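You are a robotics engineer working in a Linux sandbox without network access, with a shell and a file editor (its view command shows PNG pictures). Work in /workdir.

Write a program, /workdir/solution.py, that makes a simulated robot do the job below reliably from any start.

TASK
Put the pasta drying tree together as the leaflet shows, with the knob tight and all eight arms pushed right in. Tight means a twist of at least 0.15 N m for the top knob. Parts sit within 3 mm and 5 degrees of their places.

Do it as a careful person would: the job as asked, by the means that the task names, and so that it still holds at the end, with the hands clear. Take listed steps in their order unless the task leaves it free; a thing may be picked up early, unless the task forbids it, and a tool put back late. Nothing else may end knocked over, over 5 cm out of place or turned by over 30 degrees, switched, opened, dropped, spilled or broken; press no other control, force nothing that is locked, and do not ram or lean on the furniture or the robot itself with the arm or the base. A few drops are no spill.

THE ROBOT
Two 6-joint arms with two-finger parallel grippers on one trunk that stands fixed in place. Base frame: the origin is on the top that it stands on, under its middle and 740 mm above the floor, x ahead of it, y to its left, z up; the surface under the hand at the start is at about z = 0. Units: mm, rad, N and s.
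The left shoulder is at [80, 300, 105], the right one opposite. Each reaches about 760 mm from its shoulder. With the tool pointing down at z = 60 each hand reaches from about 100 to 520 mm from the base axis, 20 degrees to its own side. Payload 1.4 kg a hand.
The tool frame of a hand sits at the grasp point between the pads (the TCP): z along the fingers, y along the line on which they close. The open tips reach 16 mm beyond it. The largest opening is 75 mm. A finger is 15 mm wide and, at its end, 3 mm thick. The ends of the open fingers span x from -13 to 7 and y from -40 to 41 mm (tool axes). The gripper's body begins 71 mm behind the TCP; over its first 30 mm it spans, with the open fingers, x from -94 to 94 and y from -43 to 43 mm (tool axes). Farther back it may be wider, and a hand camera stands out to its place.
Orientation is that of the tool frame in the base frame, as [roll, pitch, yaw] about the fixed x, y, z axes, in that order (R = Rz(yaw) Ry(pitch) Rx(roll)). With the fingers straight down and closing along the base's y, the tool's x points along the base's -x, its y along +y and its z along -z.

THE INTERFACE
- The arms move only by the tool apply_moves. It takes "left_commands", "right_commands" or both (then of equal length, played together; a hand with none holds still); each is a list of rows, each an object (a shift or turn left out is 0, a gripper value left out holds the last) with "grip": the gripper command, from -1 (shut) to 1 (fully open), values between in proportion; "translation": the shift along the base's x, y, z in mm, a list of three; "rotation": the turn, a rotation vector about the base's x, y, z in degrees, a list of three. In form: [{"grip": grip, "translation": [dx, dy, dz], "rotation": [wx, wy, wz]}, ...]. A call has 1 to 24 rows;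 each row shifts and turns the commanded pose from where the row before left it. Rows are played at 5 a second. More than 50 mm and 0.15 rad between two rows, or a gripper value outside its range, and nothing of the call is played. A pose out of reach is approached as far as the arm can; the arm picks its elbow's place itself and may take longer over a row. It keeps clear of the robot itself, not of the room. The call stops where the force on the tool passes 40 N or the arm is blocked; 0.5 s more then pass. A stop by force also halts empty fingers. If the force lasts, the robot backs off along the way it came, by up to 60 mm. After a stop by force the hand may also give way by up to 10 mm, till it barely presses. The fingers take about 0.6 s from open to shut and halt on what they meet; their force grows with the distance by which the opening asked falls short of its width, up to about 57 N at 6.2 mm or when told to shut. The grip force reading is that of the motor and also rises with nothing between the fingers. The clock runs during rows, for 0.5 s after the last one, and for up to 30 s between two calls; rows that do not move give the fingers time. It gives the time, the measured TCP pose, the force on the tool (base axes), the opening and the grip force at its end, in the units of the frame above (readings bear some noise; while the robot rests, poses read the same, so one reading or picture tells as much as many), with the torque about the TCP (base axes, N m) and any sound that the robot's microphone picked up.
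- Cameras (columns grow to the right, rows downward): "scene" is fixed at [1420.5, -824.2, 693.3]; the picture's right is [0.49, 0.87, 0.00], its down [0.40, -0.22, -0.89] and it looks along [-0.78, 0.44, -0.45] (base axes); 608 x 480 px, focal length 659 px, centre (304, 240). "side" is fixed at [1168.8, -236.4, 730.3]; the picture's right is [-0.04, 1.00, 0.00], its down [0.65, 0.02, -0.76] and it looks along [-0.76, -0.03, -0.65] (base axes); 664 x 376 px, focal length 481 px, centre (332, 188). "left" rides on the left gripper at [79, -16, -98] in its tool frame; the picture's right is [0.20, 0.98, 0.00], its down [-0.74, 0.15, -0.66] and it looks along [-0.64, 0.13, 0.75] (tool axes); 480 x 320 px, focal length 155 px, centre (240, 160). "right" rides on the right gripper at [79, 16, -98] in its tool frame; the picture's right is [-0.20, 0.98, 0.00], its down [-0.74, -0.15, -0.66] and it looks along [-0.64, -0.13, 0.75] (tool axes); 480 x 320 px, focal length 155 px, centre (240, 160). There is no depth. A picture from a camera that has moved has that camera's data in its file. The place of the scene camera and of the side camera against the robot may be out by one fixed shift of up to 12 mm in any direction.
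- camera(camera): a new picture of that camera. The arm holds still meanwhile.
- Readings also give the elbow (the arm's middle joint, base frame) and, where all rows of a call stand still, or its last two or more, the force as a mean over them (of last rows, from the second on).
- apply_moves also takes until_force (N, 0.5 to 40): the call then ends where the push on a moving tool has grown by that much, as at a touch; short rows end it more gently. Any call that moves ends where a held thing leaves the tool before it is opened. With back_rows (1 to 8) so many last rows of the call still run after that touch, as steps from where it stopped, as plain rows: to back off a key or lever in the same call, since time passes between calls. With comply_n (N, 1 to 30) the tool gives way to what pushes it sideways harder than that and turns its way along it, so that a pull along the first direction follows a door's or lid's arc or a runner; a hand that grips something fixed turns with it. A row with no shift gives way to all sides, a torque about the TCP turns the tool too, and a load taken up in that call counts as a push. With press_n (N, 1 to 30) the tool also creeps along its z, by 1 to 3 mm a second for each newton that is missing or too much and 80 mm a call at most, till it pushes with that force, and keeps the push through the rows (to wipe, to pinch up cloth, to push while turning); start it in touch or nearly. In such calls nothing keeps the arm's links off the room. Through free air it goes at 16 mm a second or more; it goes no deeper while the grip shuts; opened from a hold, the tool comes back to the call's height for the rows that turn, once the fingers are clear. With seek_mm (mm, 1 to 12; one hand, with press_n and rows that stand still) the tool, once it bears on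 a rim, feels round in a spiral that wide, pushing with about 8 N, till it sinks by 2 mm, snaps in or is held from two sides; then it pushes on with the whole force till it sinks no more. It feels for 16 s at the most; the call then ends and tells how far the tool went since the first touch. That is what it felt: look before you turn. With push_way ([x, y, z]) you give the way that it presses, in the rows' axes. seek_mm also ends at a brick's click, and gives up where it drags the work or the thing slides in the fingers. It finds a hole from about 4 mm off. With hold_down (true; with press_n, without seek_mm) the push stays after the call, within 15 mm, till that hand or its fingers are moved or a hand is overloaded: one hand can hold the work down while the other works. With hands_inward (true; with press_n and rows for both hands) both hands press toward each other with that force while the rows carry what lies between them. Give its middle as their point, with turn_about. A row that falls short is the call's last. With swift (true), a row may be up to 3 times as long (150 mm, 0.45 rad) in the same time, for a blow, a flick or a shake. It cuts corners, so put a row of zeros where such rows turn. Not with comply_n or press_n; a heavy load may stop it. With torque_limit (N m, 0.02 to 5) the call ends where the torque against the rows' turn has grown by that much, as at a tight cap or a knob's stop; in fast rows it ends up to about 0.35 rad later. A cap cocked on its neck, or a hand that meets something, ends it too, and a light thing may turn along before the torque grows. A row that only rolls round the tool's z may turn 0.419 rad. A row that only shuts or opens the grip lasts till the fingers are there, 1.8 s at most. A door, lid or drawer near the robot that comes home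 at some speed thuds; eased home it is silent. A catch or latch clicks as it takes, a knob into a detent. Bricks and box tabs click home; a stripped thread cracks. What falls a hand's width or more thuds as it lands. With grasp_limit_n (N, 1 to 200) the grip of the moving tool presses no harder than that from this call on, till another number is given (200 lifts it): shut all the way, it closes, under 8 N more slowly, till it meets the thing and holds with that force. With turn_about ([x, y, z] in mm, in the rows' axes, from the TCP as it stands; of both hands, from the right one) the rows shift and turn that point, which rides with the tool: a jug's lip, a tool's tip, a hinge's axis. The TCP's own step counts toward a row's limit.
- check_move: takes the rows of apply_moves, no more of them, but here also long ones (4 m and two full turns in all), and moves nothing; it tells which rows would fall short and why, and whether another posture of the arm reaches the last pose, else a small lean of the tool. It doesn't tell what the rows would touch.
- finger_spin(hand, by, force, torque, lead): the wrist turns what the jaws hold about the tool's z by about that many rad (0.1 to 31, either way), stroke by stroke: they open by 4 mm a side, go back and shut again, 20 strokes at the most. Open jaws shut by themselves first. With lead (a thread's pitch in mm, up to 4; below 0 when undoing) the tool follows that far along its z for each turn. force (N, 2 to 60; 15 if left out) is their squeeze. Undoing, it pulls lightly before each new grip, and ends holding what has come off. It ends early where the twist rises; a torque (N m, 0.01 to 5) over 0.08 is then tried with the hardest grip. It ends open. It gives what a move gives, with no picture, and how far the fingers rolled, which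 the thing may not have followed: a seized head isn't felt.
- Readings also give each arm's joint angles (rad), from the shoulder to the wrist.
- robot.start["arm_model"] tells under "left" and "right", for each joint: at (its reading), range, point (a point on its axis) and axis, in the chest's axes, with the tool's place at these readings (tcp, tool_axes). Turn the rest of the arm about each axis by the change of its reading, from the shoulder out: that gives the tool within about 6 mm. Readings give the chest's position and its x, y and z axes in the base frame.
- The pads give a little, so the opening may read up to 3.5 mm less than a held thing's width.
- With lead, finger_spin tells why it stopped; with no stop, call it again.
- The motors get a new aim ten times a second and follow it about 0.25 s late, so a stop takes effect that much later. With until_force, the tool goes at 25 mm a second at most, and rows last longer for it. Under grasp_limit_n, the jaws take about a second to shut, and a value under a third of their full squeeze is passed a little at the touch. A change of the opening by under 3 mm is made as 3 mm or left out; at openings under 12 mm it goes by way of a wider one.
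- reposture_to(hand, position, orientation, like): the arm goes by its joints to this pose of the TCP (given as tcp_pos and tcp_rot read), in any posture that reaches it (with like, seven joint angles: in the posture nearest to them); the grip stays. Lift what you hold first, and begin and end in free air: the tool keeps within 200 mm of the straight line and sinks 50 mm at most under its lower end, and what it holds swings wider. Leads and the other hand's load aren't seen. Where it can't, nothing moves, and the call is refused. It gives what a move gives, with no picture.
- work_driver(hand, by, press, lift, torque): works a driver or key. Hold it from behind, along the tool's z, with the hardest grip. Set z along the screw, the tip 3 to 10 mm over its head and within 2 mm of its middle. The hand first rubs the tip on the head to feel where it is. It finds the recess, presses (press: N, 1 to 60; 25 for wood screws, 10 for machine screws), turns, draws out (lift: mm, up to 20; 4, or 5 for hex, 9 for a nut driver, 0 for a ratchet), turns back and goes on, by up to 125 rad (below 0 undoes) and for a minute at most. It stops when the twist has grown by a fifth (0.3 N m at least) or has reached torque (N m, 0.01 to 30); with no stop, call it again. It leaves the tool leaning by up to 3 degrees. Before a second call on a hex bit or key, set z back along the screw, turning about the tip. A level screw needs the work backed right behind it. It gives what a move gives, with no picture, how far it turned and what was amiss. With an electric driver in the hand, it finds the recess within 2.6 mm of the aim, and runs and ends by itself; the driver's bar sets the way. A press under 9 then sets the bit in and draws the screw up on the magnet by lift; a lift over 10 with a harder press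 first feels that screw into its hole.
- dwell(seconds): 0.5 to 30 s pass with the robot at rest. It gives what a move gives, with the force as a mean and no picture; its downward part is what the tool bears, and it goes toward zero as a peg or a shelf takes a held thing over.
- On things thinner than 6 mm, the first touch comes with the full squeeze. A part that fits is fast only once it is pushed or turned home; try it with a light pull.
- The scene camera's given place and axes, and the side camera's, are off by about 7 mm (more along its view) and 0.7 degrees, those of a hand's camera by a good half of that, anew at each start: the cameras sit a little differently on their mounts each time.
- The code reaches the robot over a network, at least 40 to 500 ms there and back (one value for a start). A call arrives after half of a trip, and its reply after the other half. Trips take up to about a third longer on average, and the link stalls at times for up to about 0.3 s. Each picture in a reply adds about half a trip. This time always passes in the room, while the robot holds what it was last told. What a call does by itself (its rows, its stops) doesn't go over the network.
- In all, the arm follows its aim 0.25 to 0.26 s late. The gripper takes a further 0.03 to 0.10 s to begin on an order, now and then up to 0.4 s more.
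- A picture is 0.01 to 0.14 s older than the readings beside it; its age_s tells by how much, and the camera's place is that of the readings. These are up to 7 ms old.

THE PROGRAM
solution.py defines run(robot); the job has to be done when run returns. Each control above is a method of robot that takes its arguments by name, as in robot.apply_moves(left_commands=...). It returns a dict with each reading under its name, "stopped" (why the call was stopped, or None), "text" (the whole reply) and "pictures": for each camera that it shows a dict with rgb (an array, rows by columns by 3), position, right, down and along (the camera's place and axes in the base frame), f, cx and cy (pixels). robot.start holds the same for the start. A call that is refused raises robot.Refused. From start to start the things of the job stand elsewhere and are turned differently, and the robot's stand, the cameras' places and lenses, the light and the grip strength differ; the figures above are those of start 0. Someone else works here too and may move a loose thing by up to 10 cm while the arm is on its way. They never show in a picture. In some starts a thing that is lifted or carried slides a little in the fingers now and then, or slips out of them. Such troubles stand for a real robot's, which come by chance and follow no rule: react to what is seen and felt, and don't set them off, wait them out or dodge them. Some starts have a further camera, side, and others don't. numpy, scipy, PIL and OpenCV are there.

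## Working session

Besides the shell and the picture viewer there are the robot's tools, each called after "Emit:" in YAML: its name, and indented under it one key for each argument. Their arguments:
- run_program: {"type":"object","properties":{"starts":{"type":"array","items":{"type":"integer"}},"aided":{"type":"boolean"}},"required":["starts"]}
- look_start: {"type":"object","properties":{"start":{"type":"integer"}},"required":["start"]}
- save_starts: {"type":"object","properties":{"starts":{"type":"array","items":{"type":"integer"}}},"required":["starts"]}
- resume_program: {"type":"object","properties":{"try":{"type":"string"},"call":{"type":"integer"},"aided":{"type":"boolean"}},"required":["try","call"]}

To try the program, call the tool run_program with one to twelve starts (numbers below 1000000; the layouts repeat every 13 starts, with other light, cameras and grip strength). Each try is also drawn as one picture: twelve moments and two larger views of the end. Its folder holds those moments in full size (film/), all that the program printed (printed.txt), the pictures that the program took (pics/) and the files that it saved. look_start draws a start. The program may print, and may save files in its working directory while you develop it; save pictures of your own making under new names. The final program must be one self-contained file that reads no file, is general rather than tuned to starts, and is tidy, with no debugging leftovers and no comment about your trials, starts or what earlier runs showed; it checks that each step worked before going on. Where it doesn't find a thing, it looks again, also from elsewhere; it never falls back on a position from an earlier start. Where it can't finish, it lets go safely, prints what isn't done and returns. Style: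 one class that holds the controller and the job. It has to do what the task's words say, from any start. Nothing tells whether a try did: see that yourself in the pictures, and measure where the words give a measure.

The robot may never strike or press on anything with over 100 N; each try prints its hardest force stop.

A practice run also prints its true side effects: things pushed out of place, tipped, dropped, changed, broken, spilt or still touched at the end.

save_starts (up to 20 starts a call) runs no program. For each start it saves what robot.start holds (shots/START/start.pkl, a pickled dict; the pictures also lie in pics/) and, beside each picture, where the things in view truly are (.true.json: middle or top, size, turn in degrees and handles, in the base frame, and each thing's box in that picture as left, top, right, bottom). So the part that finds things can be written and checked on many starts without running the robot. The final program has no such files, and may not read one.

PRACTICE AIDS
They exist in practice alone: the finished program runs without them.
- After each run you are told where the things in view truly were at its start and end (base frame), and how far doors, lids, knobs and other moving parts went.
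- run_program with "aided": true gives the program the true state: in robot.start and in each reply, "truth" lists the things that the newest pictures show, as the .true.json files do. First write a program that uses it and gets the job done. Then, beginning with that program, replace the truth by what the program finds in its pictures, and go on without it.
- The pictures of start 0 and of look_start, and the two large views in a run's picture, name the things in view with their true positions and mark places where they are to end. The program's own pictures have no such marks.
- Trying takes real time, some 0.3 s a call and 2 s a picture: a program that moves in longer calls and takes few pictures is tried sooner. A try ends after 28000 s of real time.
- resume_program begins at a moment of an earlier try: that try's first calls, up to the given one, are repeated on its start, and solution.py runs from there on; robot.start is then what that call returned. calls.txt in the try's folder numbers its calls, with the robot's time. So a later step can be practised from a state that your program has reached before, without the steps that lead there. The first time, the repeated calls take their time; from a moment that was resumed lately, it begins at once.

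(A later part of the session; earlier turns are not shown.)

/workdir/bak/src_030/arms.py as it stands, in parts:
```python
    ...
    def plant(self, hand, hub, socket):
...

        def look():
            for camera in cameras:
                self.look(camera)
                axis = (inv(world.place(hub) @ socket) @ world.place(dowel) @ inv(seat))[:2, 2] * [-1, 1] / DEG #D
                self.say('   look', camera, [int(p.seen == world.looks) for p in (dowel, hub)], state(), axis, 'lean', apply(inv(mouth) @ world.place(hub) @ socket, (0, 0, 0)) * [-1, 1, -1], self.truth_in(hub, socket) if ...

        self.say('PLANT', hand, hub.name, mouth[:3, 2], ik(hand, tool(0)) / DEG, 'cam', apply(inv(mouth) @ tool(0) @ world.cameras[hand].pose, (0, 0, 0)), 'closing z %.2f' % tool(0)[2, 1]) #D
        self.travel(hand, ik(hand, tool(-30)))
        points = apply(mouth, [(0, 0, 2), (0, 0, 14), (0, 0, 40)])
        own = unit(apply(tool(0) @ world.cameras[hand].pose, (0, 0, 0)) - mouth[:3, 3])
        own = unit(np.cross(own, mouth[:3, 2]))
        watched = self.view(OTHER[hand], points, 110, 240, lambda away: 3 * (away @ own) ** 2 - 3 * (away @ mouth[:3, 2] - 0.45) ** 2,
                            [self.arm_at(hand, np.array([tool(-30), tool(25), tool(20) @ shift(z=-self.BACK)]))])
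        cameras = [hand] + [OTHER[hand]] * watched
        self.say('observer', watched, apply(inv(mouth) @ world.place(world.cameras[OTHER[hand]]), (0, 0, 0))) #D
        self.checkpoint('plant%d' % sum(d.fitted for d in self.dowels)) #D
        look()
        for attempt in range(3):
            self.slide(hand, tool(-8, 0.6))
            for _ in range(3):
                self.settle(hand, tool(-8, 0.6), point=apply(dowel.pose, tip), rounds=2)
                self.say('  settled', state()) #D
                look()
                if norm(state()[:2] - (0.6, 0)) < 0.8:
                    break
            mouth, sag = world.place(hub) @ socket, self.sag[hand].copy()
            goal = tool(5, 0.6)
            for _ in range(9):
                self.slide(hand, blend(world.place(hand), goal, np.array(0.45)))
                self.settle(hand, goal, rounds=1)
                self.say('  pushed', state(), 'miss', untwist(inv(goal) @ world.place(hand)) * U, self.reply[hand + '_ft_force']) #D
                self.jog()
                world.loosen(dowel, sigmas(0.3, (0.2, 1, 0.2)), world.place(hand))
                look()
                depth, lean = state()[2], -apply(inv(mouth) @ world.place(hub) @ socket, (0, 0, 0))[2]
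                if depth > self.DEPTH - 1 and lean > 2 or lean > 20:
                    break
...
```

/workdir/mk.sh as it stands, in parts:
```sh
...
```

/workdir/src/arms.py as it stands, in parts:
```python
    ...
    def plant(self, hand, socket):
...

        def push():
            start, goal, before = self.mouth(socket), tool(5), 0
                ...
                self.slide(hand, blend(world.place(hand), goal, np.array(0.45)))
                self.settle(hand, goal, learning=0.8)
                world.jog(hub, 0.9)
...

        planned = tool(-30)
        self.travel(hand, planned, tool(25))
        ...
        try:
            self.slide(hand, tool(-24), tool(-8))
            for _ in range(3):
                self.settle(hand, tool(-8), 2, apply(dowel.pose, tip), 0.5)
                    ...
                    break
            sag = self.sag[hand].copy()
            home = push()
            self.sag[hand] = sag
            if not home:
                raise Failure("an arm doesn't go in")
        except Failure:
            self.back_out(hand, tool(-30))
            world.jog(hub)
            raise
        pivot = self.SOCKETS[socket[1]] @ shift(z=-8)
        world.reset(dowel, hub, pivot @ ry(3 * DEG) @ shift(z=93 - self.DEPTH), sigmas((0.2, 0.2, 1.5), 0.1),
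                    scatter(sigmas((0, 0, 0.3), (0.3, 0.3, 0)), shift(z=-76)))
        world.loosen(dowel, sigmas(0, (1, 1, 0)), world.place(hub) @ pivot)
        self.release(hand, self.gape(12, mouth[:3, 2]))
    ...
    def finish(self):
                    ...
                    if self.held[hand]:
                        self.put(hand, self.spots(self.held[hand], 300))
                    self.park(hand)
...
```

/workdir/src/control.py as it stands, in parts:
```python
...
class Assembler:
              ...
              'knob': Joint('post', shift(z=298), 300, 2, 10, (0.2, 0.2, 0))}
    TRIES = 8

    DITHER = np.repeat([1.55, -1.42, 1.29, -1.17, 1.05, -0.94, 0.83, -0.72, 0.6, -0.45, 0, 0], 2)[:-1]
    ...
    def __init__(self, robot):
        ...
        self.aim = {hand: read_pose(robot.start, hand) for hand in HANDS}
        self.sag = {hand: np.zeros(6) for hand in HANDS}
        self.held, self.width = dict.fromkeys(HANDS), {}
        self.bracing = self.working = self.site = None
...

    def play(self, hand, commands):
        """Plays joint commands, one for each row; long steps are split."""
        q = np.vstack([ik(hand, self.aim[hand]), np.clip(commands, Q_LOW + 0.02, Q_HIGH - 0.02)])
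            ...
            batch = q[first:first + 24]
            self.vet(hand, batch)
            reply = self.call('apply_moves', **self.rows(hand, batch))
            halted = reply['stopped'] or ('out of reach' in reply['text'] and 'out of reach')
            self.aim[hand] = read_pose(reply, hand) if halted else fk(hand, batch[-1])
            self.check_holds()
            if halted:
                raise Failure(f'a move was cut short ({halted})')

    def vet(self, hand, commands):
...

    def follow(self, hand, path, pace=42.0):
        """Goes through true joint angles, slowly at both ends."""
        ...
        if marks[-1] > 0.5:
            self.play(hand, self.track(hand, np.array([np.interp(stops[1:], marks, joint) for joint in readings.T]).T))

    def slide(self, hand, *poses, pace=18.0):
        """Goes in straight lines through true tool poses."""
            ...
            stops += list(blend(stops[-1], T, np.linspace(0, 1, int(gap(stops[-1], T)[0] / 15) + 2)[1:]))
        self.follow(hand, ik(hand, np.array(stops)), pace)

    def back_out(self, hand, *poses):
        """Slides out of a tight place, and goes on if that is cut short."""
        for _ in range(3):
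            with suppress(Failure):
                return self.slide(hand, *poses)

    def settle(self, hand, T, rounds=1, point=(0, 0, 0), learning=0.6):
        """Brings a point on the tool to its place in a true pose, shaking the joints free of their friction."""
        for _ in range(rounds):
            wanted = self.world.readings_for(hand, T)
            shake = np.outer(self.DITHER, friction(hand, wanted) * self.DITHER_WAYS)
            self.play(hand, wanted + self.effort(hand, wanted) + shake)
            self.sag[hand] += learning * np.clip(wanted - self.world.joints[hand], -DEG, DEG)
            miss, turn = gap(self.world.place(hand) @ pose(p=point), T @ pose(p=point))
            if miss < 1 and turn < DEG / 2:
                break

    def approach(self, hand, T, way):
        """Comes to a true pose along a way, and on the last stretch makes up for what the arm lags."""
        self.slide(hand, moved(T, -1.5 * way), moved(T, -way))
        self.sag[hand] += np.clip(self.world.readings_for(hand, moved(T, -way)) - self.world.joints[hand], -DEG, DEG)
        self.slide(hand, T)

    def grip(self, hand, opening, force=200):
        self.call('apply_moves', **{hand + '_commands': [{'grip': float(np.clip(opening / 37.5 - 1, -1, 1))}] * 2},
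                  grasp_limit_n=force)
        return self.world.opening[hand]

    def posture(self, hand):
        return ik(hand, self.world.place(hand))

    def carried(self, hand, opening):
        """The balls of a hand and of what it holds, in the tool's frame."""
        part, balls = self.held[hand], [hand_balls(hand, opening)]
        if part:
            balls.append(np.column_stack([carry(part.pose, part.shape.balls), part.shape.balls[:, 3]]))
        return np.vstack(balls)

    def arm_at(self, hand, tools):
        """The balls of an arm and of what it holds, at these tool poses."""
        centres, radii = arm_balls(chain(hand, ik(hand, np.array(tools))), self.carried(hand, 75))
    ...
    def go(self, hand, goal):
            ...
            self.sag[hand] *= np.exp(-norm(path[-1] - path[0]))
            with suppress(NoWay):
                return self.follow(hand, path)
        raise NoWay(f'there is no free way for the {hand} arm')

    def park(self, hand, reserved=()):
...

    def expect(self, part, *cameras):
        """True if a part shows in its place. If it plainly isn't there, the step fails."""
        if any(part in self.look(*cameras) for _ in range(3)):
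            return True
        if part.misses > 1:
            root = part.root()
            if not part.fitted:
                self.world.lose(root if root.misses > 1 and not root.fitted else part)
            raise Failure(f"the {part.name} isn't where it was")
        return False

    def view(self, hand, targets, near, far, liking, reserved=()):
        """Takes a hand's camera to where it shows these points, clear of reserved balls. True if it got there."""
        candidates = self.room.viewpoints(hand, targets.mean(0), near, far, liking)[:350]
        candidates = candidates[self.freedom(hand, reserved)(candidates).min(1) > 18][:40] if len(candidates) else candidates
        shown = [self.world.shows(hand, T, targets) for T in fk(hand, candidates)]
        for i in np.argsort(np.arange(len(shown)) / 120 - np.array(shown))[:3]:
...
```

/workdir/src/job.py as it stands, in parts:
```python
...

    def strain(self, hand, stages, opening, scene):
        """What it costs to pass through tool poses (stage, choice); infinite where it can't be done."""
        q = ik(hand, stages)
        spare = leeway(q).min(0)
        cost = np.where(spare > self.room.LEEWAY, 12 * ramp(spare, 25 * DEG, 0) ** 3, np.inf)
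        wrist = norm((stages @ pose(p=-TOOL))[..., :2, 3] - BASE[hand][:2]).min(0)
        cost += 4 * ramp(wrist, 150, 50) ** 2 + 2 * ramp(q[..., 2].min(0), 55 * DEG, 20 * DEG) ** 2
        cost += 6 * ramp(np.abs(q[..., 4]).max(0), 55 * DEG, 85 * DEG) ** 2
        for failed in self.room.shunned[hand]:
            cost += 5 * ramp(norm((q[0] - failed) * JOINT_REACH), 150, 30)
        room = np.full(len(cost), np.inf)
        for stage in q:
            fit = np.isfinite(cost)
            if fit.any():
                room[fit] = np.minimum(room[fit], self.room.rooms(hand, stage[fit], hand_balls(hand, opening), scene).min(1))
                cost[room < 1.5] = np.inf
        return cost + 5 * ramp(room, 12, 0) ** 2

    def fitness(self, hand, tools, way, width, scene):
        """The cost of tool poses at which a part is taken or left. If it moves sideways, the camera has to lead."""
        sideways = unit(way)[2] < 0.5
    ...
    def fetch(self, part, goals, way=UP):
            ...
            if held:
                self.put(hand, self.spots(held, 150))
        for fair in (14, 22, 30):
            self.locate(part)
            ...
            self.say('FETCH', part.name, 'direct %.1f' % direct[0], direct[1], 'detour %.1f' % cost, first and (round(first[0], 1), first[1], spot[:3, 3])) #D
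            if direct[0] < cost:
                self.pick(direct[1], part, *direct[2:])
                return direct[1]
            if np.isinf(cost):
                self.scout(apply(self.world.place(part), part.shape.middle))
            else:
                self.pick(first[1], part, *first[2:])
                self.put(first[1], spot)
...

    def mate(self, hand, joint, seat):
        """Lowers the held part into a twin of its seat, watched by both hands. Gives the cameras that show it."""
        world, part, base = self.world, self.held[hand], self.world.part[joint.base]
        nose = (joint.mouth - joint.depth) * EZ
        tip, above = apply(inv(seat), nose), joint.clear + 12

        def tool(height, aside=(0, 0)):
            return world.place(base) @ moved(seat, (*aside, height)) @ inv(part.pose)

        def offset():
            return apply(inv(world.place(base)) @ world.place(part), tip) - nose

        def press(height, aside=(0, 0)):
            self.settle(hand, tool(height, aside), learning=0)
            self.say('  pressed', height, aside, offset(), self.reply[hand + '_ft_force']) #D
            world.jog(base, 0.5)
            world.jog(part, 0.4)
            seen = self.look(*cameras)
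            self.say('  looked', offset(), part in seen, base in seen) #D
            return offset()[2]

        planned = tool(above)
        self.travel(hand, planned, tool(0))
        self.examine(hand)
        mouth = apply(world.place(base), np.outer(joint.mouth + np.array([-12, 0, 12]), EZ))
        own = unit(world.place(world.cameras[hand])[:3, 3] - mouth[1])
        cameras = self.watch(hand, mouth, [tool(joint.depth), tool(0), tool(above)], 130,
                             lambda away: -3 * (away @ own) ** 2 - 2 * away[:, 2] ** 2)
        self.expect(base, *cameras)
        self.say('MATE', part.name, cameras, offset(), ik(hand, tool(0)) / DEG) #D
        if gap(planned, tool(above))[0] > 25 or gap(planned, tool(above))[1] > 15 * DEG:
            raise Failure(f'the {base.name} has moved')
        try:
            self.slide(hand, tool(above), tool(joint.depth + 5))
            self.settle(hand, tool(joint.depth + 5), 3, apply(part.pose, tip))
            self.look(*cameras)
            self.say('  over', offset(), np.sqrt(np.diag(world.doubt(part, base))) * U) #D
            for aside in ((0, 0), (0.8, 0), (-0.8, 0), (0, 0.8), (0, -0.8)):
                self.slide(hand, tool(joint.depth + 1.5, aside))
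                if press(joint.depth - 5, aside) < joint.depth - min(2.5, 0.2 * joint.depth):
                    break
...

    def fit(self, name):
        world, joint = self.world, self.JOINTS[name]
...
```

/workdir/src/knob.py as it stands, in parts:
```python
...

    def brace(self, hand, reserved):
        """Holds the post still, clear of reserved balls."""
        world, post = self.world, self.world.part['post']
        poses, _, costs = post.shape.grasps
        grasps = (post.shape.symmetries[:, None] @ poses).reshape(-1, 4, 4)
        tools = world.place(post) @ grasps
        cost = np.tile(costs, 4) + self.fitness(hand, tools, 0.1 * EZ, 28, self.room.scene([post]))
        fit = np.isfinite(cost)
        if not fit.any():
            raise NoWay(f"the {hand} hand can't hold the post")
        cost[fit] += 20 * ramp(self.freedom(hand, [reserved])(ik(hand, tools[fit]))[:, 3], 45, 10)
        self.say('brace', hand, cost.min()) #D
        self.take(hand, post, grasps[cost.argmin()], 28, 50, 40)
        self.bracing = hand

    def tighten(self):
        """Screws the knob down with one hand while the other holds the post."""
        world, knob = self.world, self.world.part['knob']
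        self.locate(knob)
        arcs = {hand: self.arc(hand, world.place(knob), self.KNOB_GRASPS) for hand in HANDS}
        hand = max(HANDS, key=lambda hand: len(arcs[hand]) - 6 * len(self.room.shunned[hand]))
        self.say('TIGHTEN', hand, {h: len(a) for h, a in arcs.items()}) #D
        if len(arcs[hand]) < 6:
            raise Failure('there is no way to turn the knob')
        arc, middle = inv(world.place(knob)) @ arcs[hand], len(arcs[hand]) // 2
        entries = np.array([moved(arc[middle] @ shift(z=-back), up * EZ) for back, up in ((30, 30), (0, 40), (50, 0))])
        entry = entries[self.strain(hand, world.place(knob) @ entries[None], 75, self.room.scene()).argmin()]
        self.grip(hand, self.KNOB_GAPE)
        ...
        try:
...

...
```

```bash
cd /workdir; for p in "upper foot" post "pale hub" collar "dark hub" knob; do echo -n "$p: "; for s in 0 1 2 4 5 7 8 9 10 11; do grep -B3 "SEATED $p" runs/034_start$s/log.txt | grep looked | tail -1 | sed 's/.*looked \[//; s/\].*//' | awk '{printf "%s  ", $NF}'; done; echo; done; grep -h "at grasp" runs/034_start{2,5,8,4}/log.txt | sed 's/.*\[//; s/\]//' | python3 -c "
import sys,numpy as np
a=np.array([[float(x) for x in l.split()] for l in sys.stdin]); print(len(a), np.percentile(np.abs(a),[50,90,100],axis=0).round(1))"; grep -h " put " runs/034_start{2,5,8,4,7,10}/log.txt | cut -c1-80
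```

```text
upper foot: -0.29  -0.53  -0.15  0.3  -1.15  0.64  -0.23  0.11  -0.37  -0.24  
post: 0.46  1.15  0.88  0.07  0.34  0.66  0.46  0.03  1.28  0.46  
pale hub: 0.67  0.86  0.8  1.04  1.65  1.76  1.21  1.  1.35  1.07  
collar: 1.38  0.69  1.02  1.11  1.62  1.22  1.19  1.42  
dark hub: 0.92  0.93  1.5  1.54  2.03  1.05  1.3  1.97  
knob: -1.22  -0.74  -0.86  -1.01  -0.79  
72 [[1.  0.9 1.  0.2 0.1 0.2]
 [3.1 2.7 2.5 0.5 0.4 0.5]
 [5.9 6.  3.8 2.1 0.9 2.4]]
[45 #18 t=100] put lower foot [-2.07 -3.24 -0.05 -0.76  0.31 -0.24]
[185 #66 t=364] put collar [-0.75  0.5   1.08 -0.01  0.03  0.01]
[45 #18 t=98] put lower foot [-1.88 -2.57  1.2  -0.51  0.22  0.04]
[86 #33 t=186] put upper foot [ 1.96  0.72  0.04 -0.04 -0.23 -0.33]
[234 #98 t=478] put pale hub [ 0.07 -0.68  0.68 -0.06 -0.06  0.15]
[383 #145 t=740] put knob [ 1.36  0.95 -0.8   0.14 -0.4  -0.02]
[45 #18 t=95] put upper foot [-0.77  0.13  1.06 -0.04  0.45 -0.02]
[61 #23 t=122] put lower foot [-1.66  0.43  0.4   0.02  0.24 -0.12]
[167 #63 t=322] put pale hub [-3.44  1.95  0.18  0.65 -0.01 -0.75]
[223 #82 t=440] put collar [ 0.94 -0.48 -0.77 -0.26  0.1   0.45]
[45 #18 t=105] put lower foot [ 0.32 -1.61  0.06 -0.45  0.09 -0.03]
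[253 #103 t=537] put pale hub [-1.02 -0.45 -1.1   0.    0.33  0.23]
[45 #18 t=99] put lower foot [-0.5  -1.89  0.07 -0.18 -0.12  0.  ]
[45 #18 t=113] put lower foot [-0.28  1.22  0.25 -0.02  0.13  0.15]
[431 #181 t=954] put collar [-1.32  2.58  3.48 -0.52  0.66  1.39]
```

```bash
cd /workdir && python3 - <<'EOF'
def sub(path, old, new, count=1):
    s=open(path).read()
    assert old in s, (path, old)
    open(path,'w').write(s.replace(old,new,count))
def between(path, a, b, new):
    s=open(path).read(); i=s.index(a); j=s.index(b,i); open(path,'w').write(s[:i]+new+s[j:])
C='src/control.py'
sub(C,'''        self.sag = {hand: np.zeros(6) for hand in HANDS}
''','''        self.sag, self.adrift = {hand: np.zeros(6) for hand in HANDS}, set()
''')
sub(C,'''    def play(self, hand, commands):
''','''    def play(self, hand, commands, vetted=True):
''')
sub(C,'''            self.vet(hand, batch)
            reply = self.call('apply_moves', **self.rows(hand, batch))
            halted = reply['stopped'] or ('out of reach' in reply['text'] and 'out of reach')
            self.aim[hand] = read_pose(reply, hand) if halted else fk(hand, batch[-1])
            self.check_holds()
            if halted:
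                raise Failure(f'a move was cut short ({halted})')
''','''            if vetted:
                self.vet(hand, batch)
            reply = self.call('apply_moves', **self.rows(hand, batch))
            self.aim[hand] = fk(hand, batch[-1])
            halted = reply['stopped'] or 'out of reach' in reply['text']
            if halted:
                self.aim[hand] = read_pose(reply, hand)
                self.adrift.add(hand)
            self.check_holds()
            if halted or 'leant on' in reply['text']:
                raise Failure(f'a move of the {hand} arm was hindered')
''')
sub(C,"    def follow(self, hand, path, pace=42.0):","    def follow(self, hand, path, pace=42.0, vetted=True):")
sub(C,'''            self.play(hand, self.track(hand, np.array([np.interp(stops[1:], marks, joint) for joint in readings.T]).T))
''','''            readings = np.array([np.interp(stops[1:], marks, joint) for joint in readings.T]).T
            self.play(hand, self.track(hand, readings), vetted)
''')
sub(C,"    def slide(self, hand, *poses, pace=18.0):","    def slide(self, hand, *poses, pace=18.0, vetted=True):")
sub(C,"        self.follow(hand, ik(hand, np.array(stops)), pace)","        self.follow(hand, ik(hand, np.array(stops)), pace, vetted)")
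between(C,'    def back_out(','    def approach(','''    def back_out(self, hand, *poses):
        """Slides out of a tight place, as far as the robot allows, and goes on if that is cut short."""
        for _ in range(3):
            with suppress(Failure):
                return self.slide(hand, *poses, vetted=False)

    def shake(self, hand, readings, lag=0):
        """Goes to some readings with a dying shake, which frees the joints of their friction."""
        strokes = np.outer(self.DITHER, friction(hand, readings) * self.DITHER_WAYS)
        self.play(hand, readings + self.effort(hand, readings) + strokes + lag)

    def realign(self, hand):
        """After a move was cut short, finds the commanded pose again from where a shake leaves the arm."""
        self.sag[hand] = np.zeros(6)
        self.shake(hand, self.world.joints[hand])
        self.aim[hand] = fk(hand, self.world.joints[hand] + self.effort(hand, self.world.joints[hand]))
        self.adrift.discard(hand)

    def settle(self, hand, T, learning=0.6):
        """Comes to rest at a true pose, and learns from what is left how far the joints sag there."""
        wanted = self.world.readings_for(hand, T)
        self.shake(hand, wanted)
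        self.sag[hand] += learning * np.clip(wanted - self.world.joints[hand], -DEG, DEG)

    def ease(self, hand, T):
        """Goes a short way straight to a true pose, without lagging aside."""
        wanted = self.world.readings_for(hand, T)
        self.shake(hand, wanted, np.outer(ramp(np.arange(len(self.DITHER)), 13, 0), self.world.joints[hand] - wanted))

    def centre(self, hand, tool, tip, way, cameras):
        """Lines up the held part's tip with a way that it is to go; tool gives the pose for that, as last seen."""
        def miss():
            point = apply(self.held[hand].pose, tip)
            return norm(np.cross(apply(self.world.place(hand), point) - apply(tool(), point), way))
        for _ in range(3):
            for _ in range(3):
                self.settle(hand, tool())
                if miss() < 0.9:
                    break
            self.look(*cameras)
            self.say('  centred %.1f' % miss()) #D
            if miss() < 1.2:
                break

''')
sub(C,'''            with suppress(NoWay):
                return self.follow(hand, path)
''','''            with suppress(NoWay):
                self.follow(hand, path)
                return self.realign(hand) if hand in self.adrift else None
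''')
between(C,'    def expect(','    def view(','''    def expect(self, part, *cameras):
        """True if a part, or the tree that it is built into, shows in its place. If it plainly isn't there, the step
        fails."""
        world, root = self.world, part.root()
        signs = {other for other in world.family(root) if part.fitted and other.fitted} | {part}
        if any(signs & self.look(*cameras) for _ in range(3)):
            return True
        if part.misses > 1:
            self.look(*(camera for camera in world.cameras if camera not in HANDS))
        if part.misses > 1:
            if not part.fitted:
                world.lose(root if root.misses > 1 and not root.fitted else part)
            raise Failure(f"the {part.name} isn't where it was")
        return False

''')
J='src/job.py'
between(J,'    def strain(','    def fitness(','''    def strain(self, hand, stages, opening, scene):
        """What it costs to pass through tool poses (stage, choice); infinite where it can't be done."""
        q = ik(hand, stages)
        spare = leeway(q).min(0) / self.room.LEEWAY
        cost = np.where(spare > 0.6, 12 * ramp(spare, 5, 0) ** 3 + 25 * ramp(spare, 1, 0.6), np.inf)
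        wrist = norm((stages @ pose(p=-TOOL))[..., :2, 3] - BASE[hand][:2]).min(0)
        cost += 4 * ramp(wrist, 150, 50) ** 2 + 2 * ramp(q[..., 2].min(0), 55 * DEG, 20 * DEG) ** 2
        cost += 6 * ramp(np.abs(q[..., 4]).max(0), 55 * DEG, 85 * DEG) ** 2
        for failed in self.room.shunned[hand]:
            cost += 5 * ramp(norm((q[0] - failed) * JOINT_REACH), 150, 30)
        room, balls = np.full(len(cost), np.inf), hand_balls(hand, opening)
        others = [self.world.arm_balls(OTHER[hand])] * (self.bracing == OTHER[hand])
        for stage in q:
            fit = np.isfinite(cost)
            if fit.any():
                room[fit] = np.minimum(room[fit], self.room.rooms(hand, stage[fit], balls, scene, others).min(1))
                cost[room < -2] = np.inf
        return cost + 5 * ramp(room, 12, 0) ** 2 + 25 * ramp(room, 2, -2)

''')
sub(J,"        for fair in (14, 22, 30):","        for fair in (14, 20, 26, 32):")
sub(J,'''            if direct[0] < cost:
                self.pick(direct[1], part, *direct[2:])
                return direct[1]
            if np.isinf(cost):
                self.scout(apply(self.world.place(part), part.shape.middle))
            else:
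''','''            if min(direct[0], cost) > 2 * fair:
                self.scout(apply(self.world.place(part), part.shape.middle))
            elif direct[0] < cost:
                self.pick(direct[1], part, *direct[2:])
                return direct[1]
            else:
''')
sub(J,"                self.put(hand, self.spots(held, 150))","                self.put(hand, self.spots(held, 400))")
sub('src/arms.py',"self.spots(self.held[hand], 300)","self.spots(self.held[hand], 400)")
between(J,'    def mate(','    def fit(','''    def mate(self, hand, joint, seat):
        """Lowers the held part into a twin of its seat, watched by both hands. Where it sticks, it is lifted a little,
        lined up anew and tried a little to one side. Gives the cameras that show it."""
        world, part, base = self.world, self.held[hand], self.world.part[joint.base]
        nose = (joint.mouth - joint.depth) * EZ
        tip, above = apply(inv(seat), nose), joint.clear + 12

        def tool(height, aside=(0, 0)):
            return world.place(base) @ moved(seat, (*aside, height)) @ inv(part.pose)

        def offset():
            return apply(inv(world.place(base)) @ world.place(part), tip) - nose

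        def lower(height, aside):
            """Gives the height at which the part stops."""
            for height in [*np.arange(height - 6, 0, -18), -4]:
                self.ease(hand, tool(height, aside))
                self.say('  eased', height, aside, offset(), self.reply[hand + '_ft_force']) #D
                if offset()[2] > height + 3.5:
                    break
            world.jog(base, 0.5)
            world.jog(part, 0.5)
            seen = self.look(*cameras)
            self.say('  looked', offset(), part in seen, base in seen) #D
            return offset()[2]

        planned = tool(above)
        self.travel(hand, planned, tool(0))
        self.examine(hand)
        mouth = apply(world.place(base), np.outer(joint.mouth + np.array([-12, 0, 12]), EZ))
        own = unit(world.place(world.cameras[hand])[:3, 3] - mouth[1])
        cameras = self.watch(hand, mouth, [tool(joint.depth), tool(0), tool(above)], 130,
                             lambda away: -3 * (away @ own) ** 2 - 2 * away[:, 2] ** 2)
        self.expect(base, *cameras)
        self.say('MATE', part.name, cameras, offset(), ik(hand, tool(0)) / DEG) #D
        if gap(planned, tool(above))[0] > 25 or gap(planned, tool(above))[1] > 15 * DEG:
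            raise Failure(f'the {base.name} has moved')
        try:
            height = joint.depth
            self.slide(hand, tool(above), tool(height + 5))
            for aside in self.ASIDE:
                self.centre(hand, partial(tool, height + 5, aside), tip, EZ, cameras)
                height = lower(height, aside)
                if height < min(3.5, 0.8 * joint.depth):
                    return cameras
                height = min(height, joint.depth + 2)
                self.slide(hand, moved(world.place(hand), 4 * EZ), tool(height + 5))
            raise Failure(f"the {part.name} doesn't go in")
        except Failure:
            if self.held[hand]:
                self.back_out(hand, tool(above))
            else:
                self.seat(part, joint, [hand])
            raise

    def seat(self, part, joint, cameras):
        """Leaves a part in its seat, and makes sure that it stays there."""
        world, hand = self.world, cameras[0]
        world.reset(part, world.part[joint.base], joint.seat, sigmas(0.5, 0.7),
                    scatter(sigmas((0.25, 0.25, 0.05), joint.play)))
        self.release(hand, self.gape(self.width[hand]))
        world.jog(part, 0.5)
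        if part not in self.look(*cameras) and part not in self.look_at(apply(world.place(part), part.shape.middle)):
            self.expect(part, *HANDS)
        self.say('SEATED', part.name, part.misses, untwist(inv(joint.seat) @ part.pose) * U, self.true(part.name)) #D
        part.fitted = True

''')
sub(C,"    TRIES = 8\n","    ASIDE = ((0, 0), (0, 0), (1, 0), (-1, 0), (0, 1), (0, -1))\n    TRIES = 8\n")
A='src/arms.py'
between(A,'''            for _ in range(3):
                self.settle(hand, tool(-8)''','''            sag = self.sag''','''            self.centre(hand, partial(tool, -8), tip, mouth[:3, 2], cameras)
''')
sub(A,"self.settle(hand, goal, learning=0.8)","self.settle(hand, goal, 0.8)")
EOF
grep -n "settle(" src/*.py | grep -v "^src/x"; W=150 ./st 034_start5 "push in arm 3 1" | grep -E "PLANT|before|pushed"; W=150 ./st 034_start2 "tighten" | grep -vE "event" | head -24
```

```text
src/arms.py:58:                self.settle(hand, goal, 0.8)
src/control.py:163:    def settle(self, hand, T, learning=0.6):
src/control.py:181:                self.settle(hand, tool())
src/job.py:150:                self.settle(hand, world.place(part) @ grasp)
src/knob.py:97:                self.settle(hand, world.place(knob) @ arc[0])
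[743 #236] PLANT left ('pale hub', 0) ['left', 'right'] [ 7.56 -2.01 -29.3 ] [-23.76 0.35 95.02 53.12 22.78 -93.9 ]
[748 #238] before [ 0.69 -2.67 -6.83]
[752 #240] before [ 2.98 -0.85 -6.87]
[756 #242] before [ 0.95 -1.18 -6.78]
[760 #244] pushed [ 3.14 -1.62 -1.69] given 7.0 True True TRUE 0.4 tilt 90
[764 #246] pushed [ 1.39 -6.16 -1.57] given 8.9 True True TRUE -0.3 tilt 92
[768 #248] pushed [-0.2 -5.03 -1.5 ] given 9.6 True True TRUE -0.3 tilt 92
[773 #250] pushed [-0.31 -5.05 -1.76] given 11.0 True True TRUE -0.3 tilt 93
[778 #252] pushed [-0.21 -4.52 -1.74] given 15.1 True True TRUE 0.3 tilt 93
[783 #254] pushed [ 0.09 -3.23 -1.72] given 15.1 True True TRUE 0.0 tilt 92
[789 #256] pushed [1.23 0.54 4.44] given 14.2 True True TRUE 5.1 tilt 92
[795 #258] pushed [ 0.97 0.27 10.48] given 13.6 True True TRUE 12.4 tilt 92
[322 #118] STEP tighten the knob 1
[322 #118] TIGHTEN right {'left': 24, 'right': 25}
[324 #118] brace left 20.0
[324 #118] TAKE left post [ 0. 0. 130. 72.95 72.95 -66.85] [-57.16 15.18 128.14 -47.44 -25.02 -2.38]
[328 #119] hover [-0.04 -0.05 -0.21 0.04 -0.02 0.01] [0.87 0.61 0.44 0.12 0.27 0.18]
[331 #120] at grasp [ 2.34 3.44 -1.03 -0.24 -0.06 0.06]
[340 #123] stroke [-0.96 -0.7 -1.36 -1.55 -0.21 0.46] [ -0.77 0.51 297.1 ] [([392.0, -84.0, 315.0], -148.0, 0)]
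 | 345 apply_moves None ['the left forearm leant on something, up to 9 N']
[345 #123] twist 0.43 1.09 0.03 [-0.1, -6.9, -0.2]
 | 346 apply_moves None ["right hand out of reach, approached as far as the arm can: row 1 (row 1: the arm can't take that pose from this posture; sh
 | 349 apply_moves None ['right hand out of reach, approached as far as the arm can: row 8 (row 8: joint 4 at its end (1 is at the shoulder); short b
[355 #123] FAILURE a move was cut short (out of reach)
[355 #123] STEP tighten the knob 2
[363 #127] TIGHTEN left {'left': 24, 'right': 23}
[365 #127] brace right 12.851303639237095
[365 #127] TAKE right post [ -3.63 0. 81.69 0. 115.01 0. ] [ 21.41 -4.68 141.53 -17.15 -32.33 -17.45]
[368 #128] hover [-0.12 -0.21 0.18 0.51 0.02 0.39] [0.64 0.38 0.32 0.2 0.15 0.32]
[373 #131] at grasp [ 1.99 1.74 -2.92 -0.1 0.94 0.76]
[384 #133] stroke [ 7.3 -2.62 2.78 -0.03 0.36 1.05] [ -0.39 0.2 296.72] [([391.0, -86.0, 315.0], 105.0, 0)]
[388 #133] twist -0.01 0.12 -0.07 [-7.0, 1.1, -7.3]
[396 #134] stroke [ 1.38 -1.96 -0.87 0.16 0.1 0.35] [ -0.26 0.08 296.31] [([391.0, -85.0, 315.0], -7.0, 0)]
[400 #134] twist -0.01 0.1 -0.07 [-6.6, 1.6, -0.1]
[408 #135] stroke [-3.31 0.64 -1.37 -0.09 -0.04 -0.43] [ -0.12 0.01 295.89] [([392.0, -86.0, 314.0], -121.0, 0)]
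[412 #135] twist -0.02 0.08 -0.07 [-5.6, 0.8, 0.5]
```

```bash
cd /workdir && for s in 0 2 4 5 8 9; do grep -A9 "PLANT " runs/034_start$s/log.txt | awk '/PLANT /{f=1} /pushed/&&f{f=0; sub(/.*pushed \[/,""); sub(/\].*/,""); printf "%s ", $3}'; done; echo; python3 - <<'EOF'
def sub(path, old, new, count=1):
    s=open(path).read()
    assert old in s, (path, old)
    open(path,'w').write(s.replace(old,new,count))
def between(path, a, b, new):
    s=open(path).read(); i=s.index(a); j=s.index(b,i); open(path,'w').write(s[:i]+new+s[j:])
K='src/knob.py'
between(K,'    def brace(','    def screw(','''    def brace(self, hand, reserved):
        """The best grasp for holding the post still, clear of reserved balls, and its cost."""
        post = self.world.part['post']
        poses, _, costs = post.shape.grasps
        grasps = (post.shape.symmetries[:, None] @ poses).reshape(-1, 4, 4)
        tools = self.world.place(post) @ grasps
        cost = np.tile(costs, 4) + self.fitness(hand, tools, 0.1 * EZ, 28, self.room.scene([post]))
        if (fit := np.isfinite(cost)).any():
            cost[fit] -= 0.3 * self.room.rooms(hand, ik(hand, tools[fit]), hand_balls(hand, 50), None, [reserved])[:, 3]
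        return cost.min(), grasps[cost.argmin()]

    def tighten(self):
        """Screws the knob down with one hand while the other holds the post."""
        world, knob, plans = self.world, self.world.part['knob'], []
        self.locate(knob)
        for hand in HANDS:
            if len(arc := self.arc(hand, world.place(knob), self.KNOB_GRASPS)):
                cost, grasp = self.brace(OTHER[hand], self.arm_at(hand, arc[::3]))
                plans.append((cost + 150 / len(arc) + 3 * len(self.room.shunned[hand]), hand, grasp))
                self.say('TIGHTEN', hand, len(arc), cost) #D
        cost, hand, grasp = min(plans, key=lambda plan: plan[0], default=(np.inf, None, None))
        if np.isinf(cost):
            raise Failure('there is no way to turn the knob')
        self.grip(hand, self.KNOB_GAPE)
        self.park(hand)
        self.take(OTHER[hand], world.part['post'], grasp, 28, 50, 40)
        self.bracing = OTHER[hand]
        try:
            self.visit_knob(hand)
        finally:
            self.bracing = None
            self.release(OTHER[hand], 50)
            world.jog(knob)
        self.tight = True

    def visit_knob(self, hand):
        """Brings the fingers round the knob, screws it down and takes them away again."""
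        world, knob = self.world, self.world.part['knob']
        arc = inv(world.place(knob)) @ self.arc(hand, world.place(knob), self.KNOB_GRASPS)
        self.say('arc', len(arc)) #D
        if len(arc) < 6:
            self.working = hand, self.posture(hand)
            raise Failure('there is no room to turn the knob')
        middle = len(arc) // 2
        entries = np.array([moved(arc[middle] @ shift(z=-back), up * EZ) for back, up in ((30, 30), (0, 40), (50, 0))])
        entry = entries[self.strain(hand, world.place(knob) @ entries[None], 75, self.room.scene()).argmin()]
        self.travel(hand, world.place(knob) @ entry, world.place(knob) @ arc[middle])
        world.jog(knob)
        self.expect(knob, hand)
        try:
            self.slide(hand, *(world.place(knob) @ np.array([entry, *arc[middle::-1]])))
            self.screw(hand, arc)
        finally:
            self.grip(hand, self.KNOB_GAPE)
            at = gap(world.place(knob) @ arc, world.place(hand))[1].argmin()
            way = arc[np.linspace(at, middle, abs(at - middle) + 1).astype(int)]
            self.back_out(hand, *(world.place(knob) @ np.array([*way, entry])))

''')
sub(K,'''            if not 29 < self.grip(hand, 0, 45 if hard < 2 else 200) < 37:
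                raise Failure('the fingers missed the knob')
''','''            if not 29 < self.grip(hand, 0, 45 if hard < 2 else 200) < 37:
                if world.opening[hand] < 20 and knob.misses > 1:
                    world.lose(knob)
                raise Failure('the fingers missed the knob')
''')
sub(K,"twist_ = reading","torque = reading"); sub(K,"twist_","torque",9)
A='src/arms.py'
between(A,'''        def push():''','''        planned = tool(-30)''','''        def look():
            world.jog(hub, 0.9)
            world.jog(dowel, 0.4)
            seen = self.look(*cameras)
            self.say('  pushed', offset(), dowel in seen, hub in seen, self.truth_in(hub, self.SOCKETS[socket[1]])) #D
            return offset()[2]

        def enter():
            """Gets the tip into the mouth, and gives the mouth's pose before that."""
            for _ in range(4):
                self.slide(hand, tool(-8))
                self.centre(hand, partial(tool, -8), tip, mouth[:3, 2], cameras)
                start = self.mouth(socket)
                self.ease(hand, tool(5))
                if look() > 1:
                    return start
                self.slide(hand, moved(world.place(hand), 16 * mouth[:3, 2]))
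                look()
            raise Failure("an arm doesn't go in")

        def push(start):
            depth, before = offset()[2], 0
            for _ in range(10):
                short, given = self.DEPTH - depth, -(inv(start) @ self.mouth(socket))[2, 3]
                self.say('   given %.1f' % given) #D
                if (short < 0.7 and given > 2) or (short < 2 and depth - before < 1 and given > 6):
                    return
                if given > 20:
                    break
                goal = tool(depth + np.clip(13 - given, 1, 6))
                self.slide(hand, blend(world.place(hand), goal, np.array(0.45)))
                self.settle(hand, goal, 0.8)
                before, depth = depth, look()
            raise Failure("an arm doesn't go right in")

''')
between(A,'''        try:
            self.slide(hand, tool(-24)''','''        pivot = ''','''        sag = self.sag[hand]
        try:
            self.slide(hand, tool(-24))
            start = enter()
            sag = self.sag[hand].copy()
            push(start)
        except Failure:
            self.sag[hand] = sag
            self.back_out(hand, tool(-30))
            world.jog(hub)
            raise
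        self.sag[hand] = sag
''')
EOF
sed -n '/def plant/,/def depth/p' src/arms.py | head -30 >/dev/null; ./mk.sh dev; python3 - <<'EOF'
s=open('/workdir/tmp/fake.py').read()
s=s.replace("def play(self,hand,commands):","def play(self,hand,commands,vetted=True):")
s=s.replace("    def take(self,hand","    ease=settle\n    def take(self,hand")
s=s.replace("'TIGHTEN','brace',","'TIGHTEN','arc',")
s=s.replace("return ' '.join(str(x) for x in a)","return ' '.join('%.1f'%x if isinstance(x,float) else str(x) for x in a)")
open('/workdir/tmp/fake.py','w').write(s)
EOF
(./py tmp/fake.py 0 1 2 3 4 5 > tmp/o1.txt 2>&1 & ./py tmp/fake.py 6 7 8 9 10 11 25 > tmp/o2.txt 2>&1; wait); cat tmp/o1.txt tmp/o2.txt | cut -c1-900
```

```text
6.14 -1.72 -1.28 -2.05 1.21 -1.44 2.92 3.61 4.18 0.56 -0.96 3.74 0.64 1.34 1.22 5.97 -1.69 -1.62 0.59 4.06 6.14 -0.48 3.45 1.15 5.81 -0.99 5.25 3.96 4.55 -1.7 0.5 3.58 5.3 5.17 -2.26 0.22 -0.34 2.75 3.04 
Still running in the background as job /tmp/bash_jobs.1000/c65751514122 (pid 4995).
```

```bash
cd /workdir; cat /tmp/bash_jobs.1000/c65751514122/rc 2>/dev/null; ps aux | grep -E "fake|python" | head; echo ---; cut -c1-900 tmp/o1.txt; echo ---; cut -c1-900 tmp/o2.txt
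```

```text
agent     5042  0.0  0.0   4320  2636 ?        S    05:11   0:00 grep -E fake|python
---
== 0 cpu 145 robot 1651 site 335 -40 90[] | lower foot:r 4.4 | upper foot:r 4.6 | post:r 6.7 | pale hub:r 55.8/13.1 | pale hub:r 2.3 | collar:l 6.0 | dark hub:r 14.8/14.7 | dark hub:r 0.0 | knob:l inf/8.4 | knob:r 1.7 | first turn 13 | TIGHTEN left 23 -11.6 | TIGHTEN right 22 -12.8 | arc 22 | Pp3 | dowel:r 15.0/43.9 | Pp2 | dowel:r 13.1 | Pp1 | dowel:l 6.7 | unwatched dowel | Pp0 | dowel:l 5.1 | Pd0 | dowel:l 5.8 | Pd3 | dowel:r 7.6 | Pd1 | dowel:r 7.1 | Pd2 | dowel:l 4.8 | cr | cr
Not done: fit the knob, tighten the knob, push in arm 1, push in arm 2, push in arm 3, push in arm 4, push in arm 5, push in arm 6, push in arm 7, push in arm 8, check the arms. At the last try there is no way to grasp the knob.
== 1 cpu 152 robot 507 site 410 -100 59[] | lower foot:r 4.5 | upper foot:r 4.9 | post:r 4.2 | unwatched post | pale hub:r 10.9 | collar:r 5.9 | dark hub:r 7.0 | knob:l inf/inf | cl | cl | cl | cl | knob:l inf/inf | cl | cl | cl | cl | knob:l inf/inf | cl | cl | cl | cl | knob:l inf/inf | cl | cl | cl | cl | FAILURE there is no way to grasp the knob | knob:l inf/inf | cl | cl | cl | cl | knob:l inf/inf | cl | cl | cl | cl | knob:l inf/inf | cl | cl | cl | cl | knob:l inf/inf | cl | cl | cl | cl | FAILURE there is no way to grasp the knob
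== 2 cpu 71 robot 1134 site 395 -85 150[] | lower foot:r 4.5 | upper foot:r 4.7 | unwatched upper foot | post:r 4.6 | pale hub:r 9.4 | collar:r 82.2/12.2 | collar:r 2.3 | dark hub:r 6.9 | knob:r 2.1 | first turn 13 | TIGHTEN left 24 -5.7 | TIGHTEN right 22 -0.5 | arc 24 | Pp3 | dowel:r 12.0 | Pp2 | dowel:l 7.0 | unwatched dowel | Pp0 | dowel:l 3.1 | Pp1 | dowel:r 5.2 | Pd0 | dowel:r 8.9 | Pd3 | dowel:l 7.0 | Pd2 | dowel:r 5.5 | Pd1 | dowel:l 3.2 | cl | cl
== 3 cpu 114 robot 1119 site 425 -175 45[] | lower foot:r 4.2 | upper foot:r 4.7 | post:r 4.9 | unwatched post | pale hub:r 8.8 | collar:r 6.0 | dark hub:r 6.6 | knob:r 1.5 | first turn 13 | TIGHTEN left 22 -1.5 | TIGHTEN right 23 2.6 | arc 22 | Pp1 | dowel:r 9.4 | unwatched dowel | Pp0 | dowel:r 8.4 | Pp2 | dowel:r 16.2/47.1 | Pp3 | dowel:l 4.4 | Pd0 | dowel:r 11.3 | Pd3 | dowel:r 5.9 | Pd1 | dowel:l 6.1 | Pd2 | dowel:l 4.0 | cr | cr
== 4 cpu 80 robot 1152 site 290 -115 0[] | lower foot:r 4.0 | upper foot:r 4.3 | unwatched upper foot | post:r 4.4 | pale hub:l 41.6/13.4 | pale hub:r 3.9 | collar:r 6.1 | dark hub:r 6.1 | knob:r 2.9 | first turn 12 | TIGHTEN left 24 -10.1 | TIGHTEN right 20 -13.5 | arc 20 | Pp1 | dowel:l 7.3 | Pp3 | dowel:l 4.5 | Pp0 | dowel:r 7.5 | Pp2 | dowel:r 7.1 | Pd1 | dowel:l 5.7 | Pd3 | dowel:l 5.3 | unwatched dowel | Pd0 | dowel:r 6.0 | Pd2 | dowel:r 4.8 | cr | cr
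== 5 cpu 93 robot 1171 site 290 -70 14[] | lower foot:r 4.2 | upper foot:r 4.3 | unwatched upper foot | post:r 4.8 | pale hub:l inf/18.5 | pale hub:l 8.2 | collar:l 5.9 | dark hub:r 6.1 | knob:r 32.1/8.1 | knob:r 1.9 | first turn 12 | TIGHTEN left 23 -11.9 | TIGHTEN right 19 -13.4 | arc 19 | Pp0 | dowel:r 7.2 | Pp3 | dowel:l 6.0 | Pp1 | dowel:l 4.3 | Pp2 | dowel:r 4.5 | Pd2 | dowel:r 10.9 | Pd3 | dowel:r 11.6 | unwatched dowel | Pd0 | dowel:r 8.3 | Pd1 | dowel:l 5.9 | unwatched dowel | cl | cl
---
== 6 cpu 281 robot 1629 site 305 -100 75[] | lower foot:r 4.1 | upper foot:r 4.3 | post:r 4.3 | pale hub:r 11.4 | collar:r 10.2 | dark hub:r 5.7 | knob:l inf/inf | cl | cl | cl | cl | knob:r 2.8 | first turn 12 | FAILURE there is no free way for the right arm | first turn 9 | TIGHTEN left 24 -11.8 | TIGHTEN right 19 -11.8 | arc 24 | Pp0 | dowel:r 7.2 | FAILURE there is no free way for the right arm | Pp0 | dowel:r 7.8 | Pp3 | dowel:l 7.6 | unwatched dowel | Pp1 | dowel:r 10.6 | Pp2 | dowel:l 5.3 | Pd3 | dowel:r 33.4/49.1 | cr | cr | cr | cr | dowel:r 33.4/49.2 | Pd1 | dowel:r 15.1/43.8 | Pd0 | dowel:r 15.3/70.0 | Pd2 | dowel:l 3.6 | unwatched dowel | cr | cr
== 7 cpu 66 robot 1105 site 395 -115 59[] | lower foot:r 5.2 | upper foot:r 5.3 | post:r 4.1 | pale hub:r 10.0 | collar:r 5.9 | dark hub:r 10.8 | knob:r 6.4 | first turn 8 | TIGHTEN left 23 -4.8 | TIGHTEN right 23 -5.8 | LIMIT left [-26.  68.  36.  88.  67. -84.] | arc 23 | LIMIT left [-26.  68.  36.  88.  67. -84.] | Pp0 | dowel:r 6.9 | LIMIT left [-26.  67.  37.  88.  66. -83.] | Pp2 | dowel:r 8.3 | Pp3 | dowel:l 6.7 | Pp1 | dowel:l 3.5 | Pd0 | dowel:r 12.5 | Pd1 | dowel:r 7.0 | Pd3 | dowel:r 8.0 | Pd2 | dowel:l 3.2 | cr | cr
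== 8 cpu 99 robot 1245 site 320 -145 45['upper foot'] | upper foot:l inf/1009.0 | cr | cr | cr | cr | upper foot:l inf/1009.0 | cr | cr | cr | cr | upper foot:l inf/1009.0 | cr | cr | cr | cr | upper foot:l inf/1009.0 | cr | cr | cr | cr | FAILURE there is no way to grasp the upper foot | site 320 -145 45['upper foot'] | upper foot:r 4.0 | lower foot:r 4.0 | upper foot:r 4.1 | unwatched upper foot | post:r 5.0 | pale hub:r 10.6 | collar:l inf/13.7 | collar:r 3.5 | dark hub:r 11.8 | knob:r 2.5 | first turn 11 | TIGHTEN left 23 0.2 | TIGHTEN right 21 -1.6 | arc 20 | Pp3 | dowel:l 5.8 | unwatched dowel | Pp0 | dowel:r 6.1 | Pp1 | dowel:l 5.7 | Pp2 | dowel:r 5.6 | Pd0 | dowel:r 9.1 | Pd3 | dowel:r 8.9 | Pd2 | dowel:l 5.5 | Pd1 | dowel:r 6.1 | cr | cr
== 9 cpu 70 robot 1178 site 290 -130 14[] | lower foot:r 4.0 | upper foot:r 4.1 | post:r 4.8 | pale hub:r 7.6 | collar:r 9.5 | dark hub:l inf/9.9 | dark hub:r 0.1 | knob:r 6.1 | first turn 11 | TIGHTEN left 24 2.2 | TIGHTEN right 20 -13.5 | arc 20 | Pp0 | dowel:r 6.7 | Pp1 | dowel:l 5.7 | Pp3 | dowel:l 6.6 | Pp2 | dowel:r 6.3 | Pd1 | dowel:l 6.2 | unwatched dowel | Pd3 | dowel:r 8.3 | Pd2 | dowel:r 7.3 | Pd0 | dowel:r 4.8 | cr | cr
```

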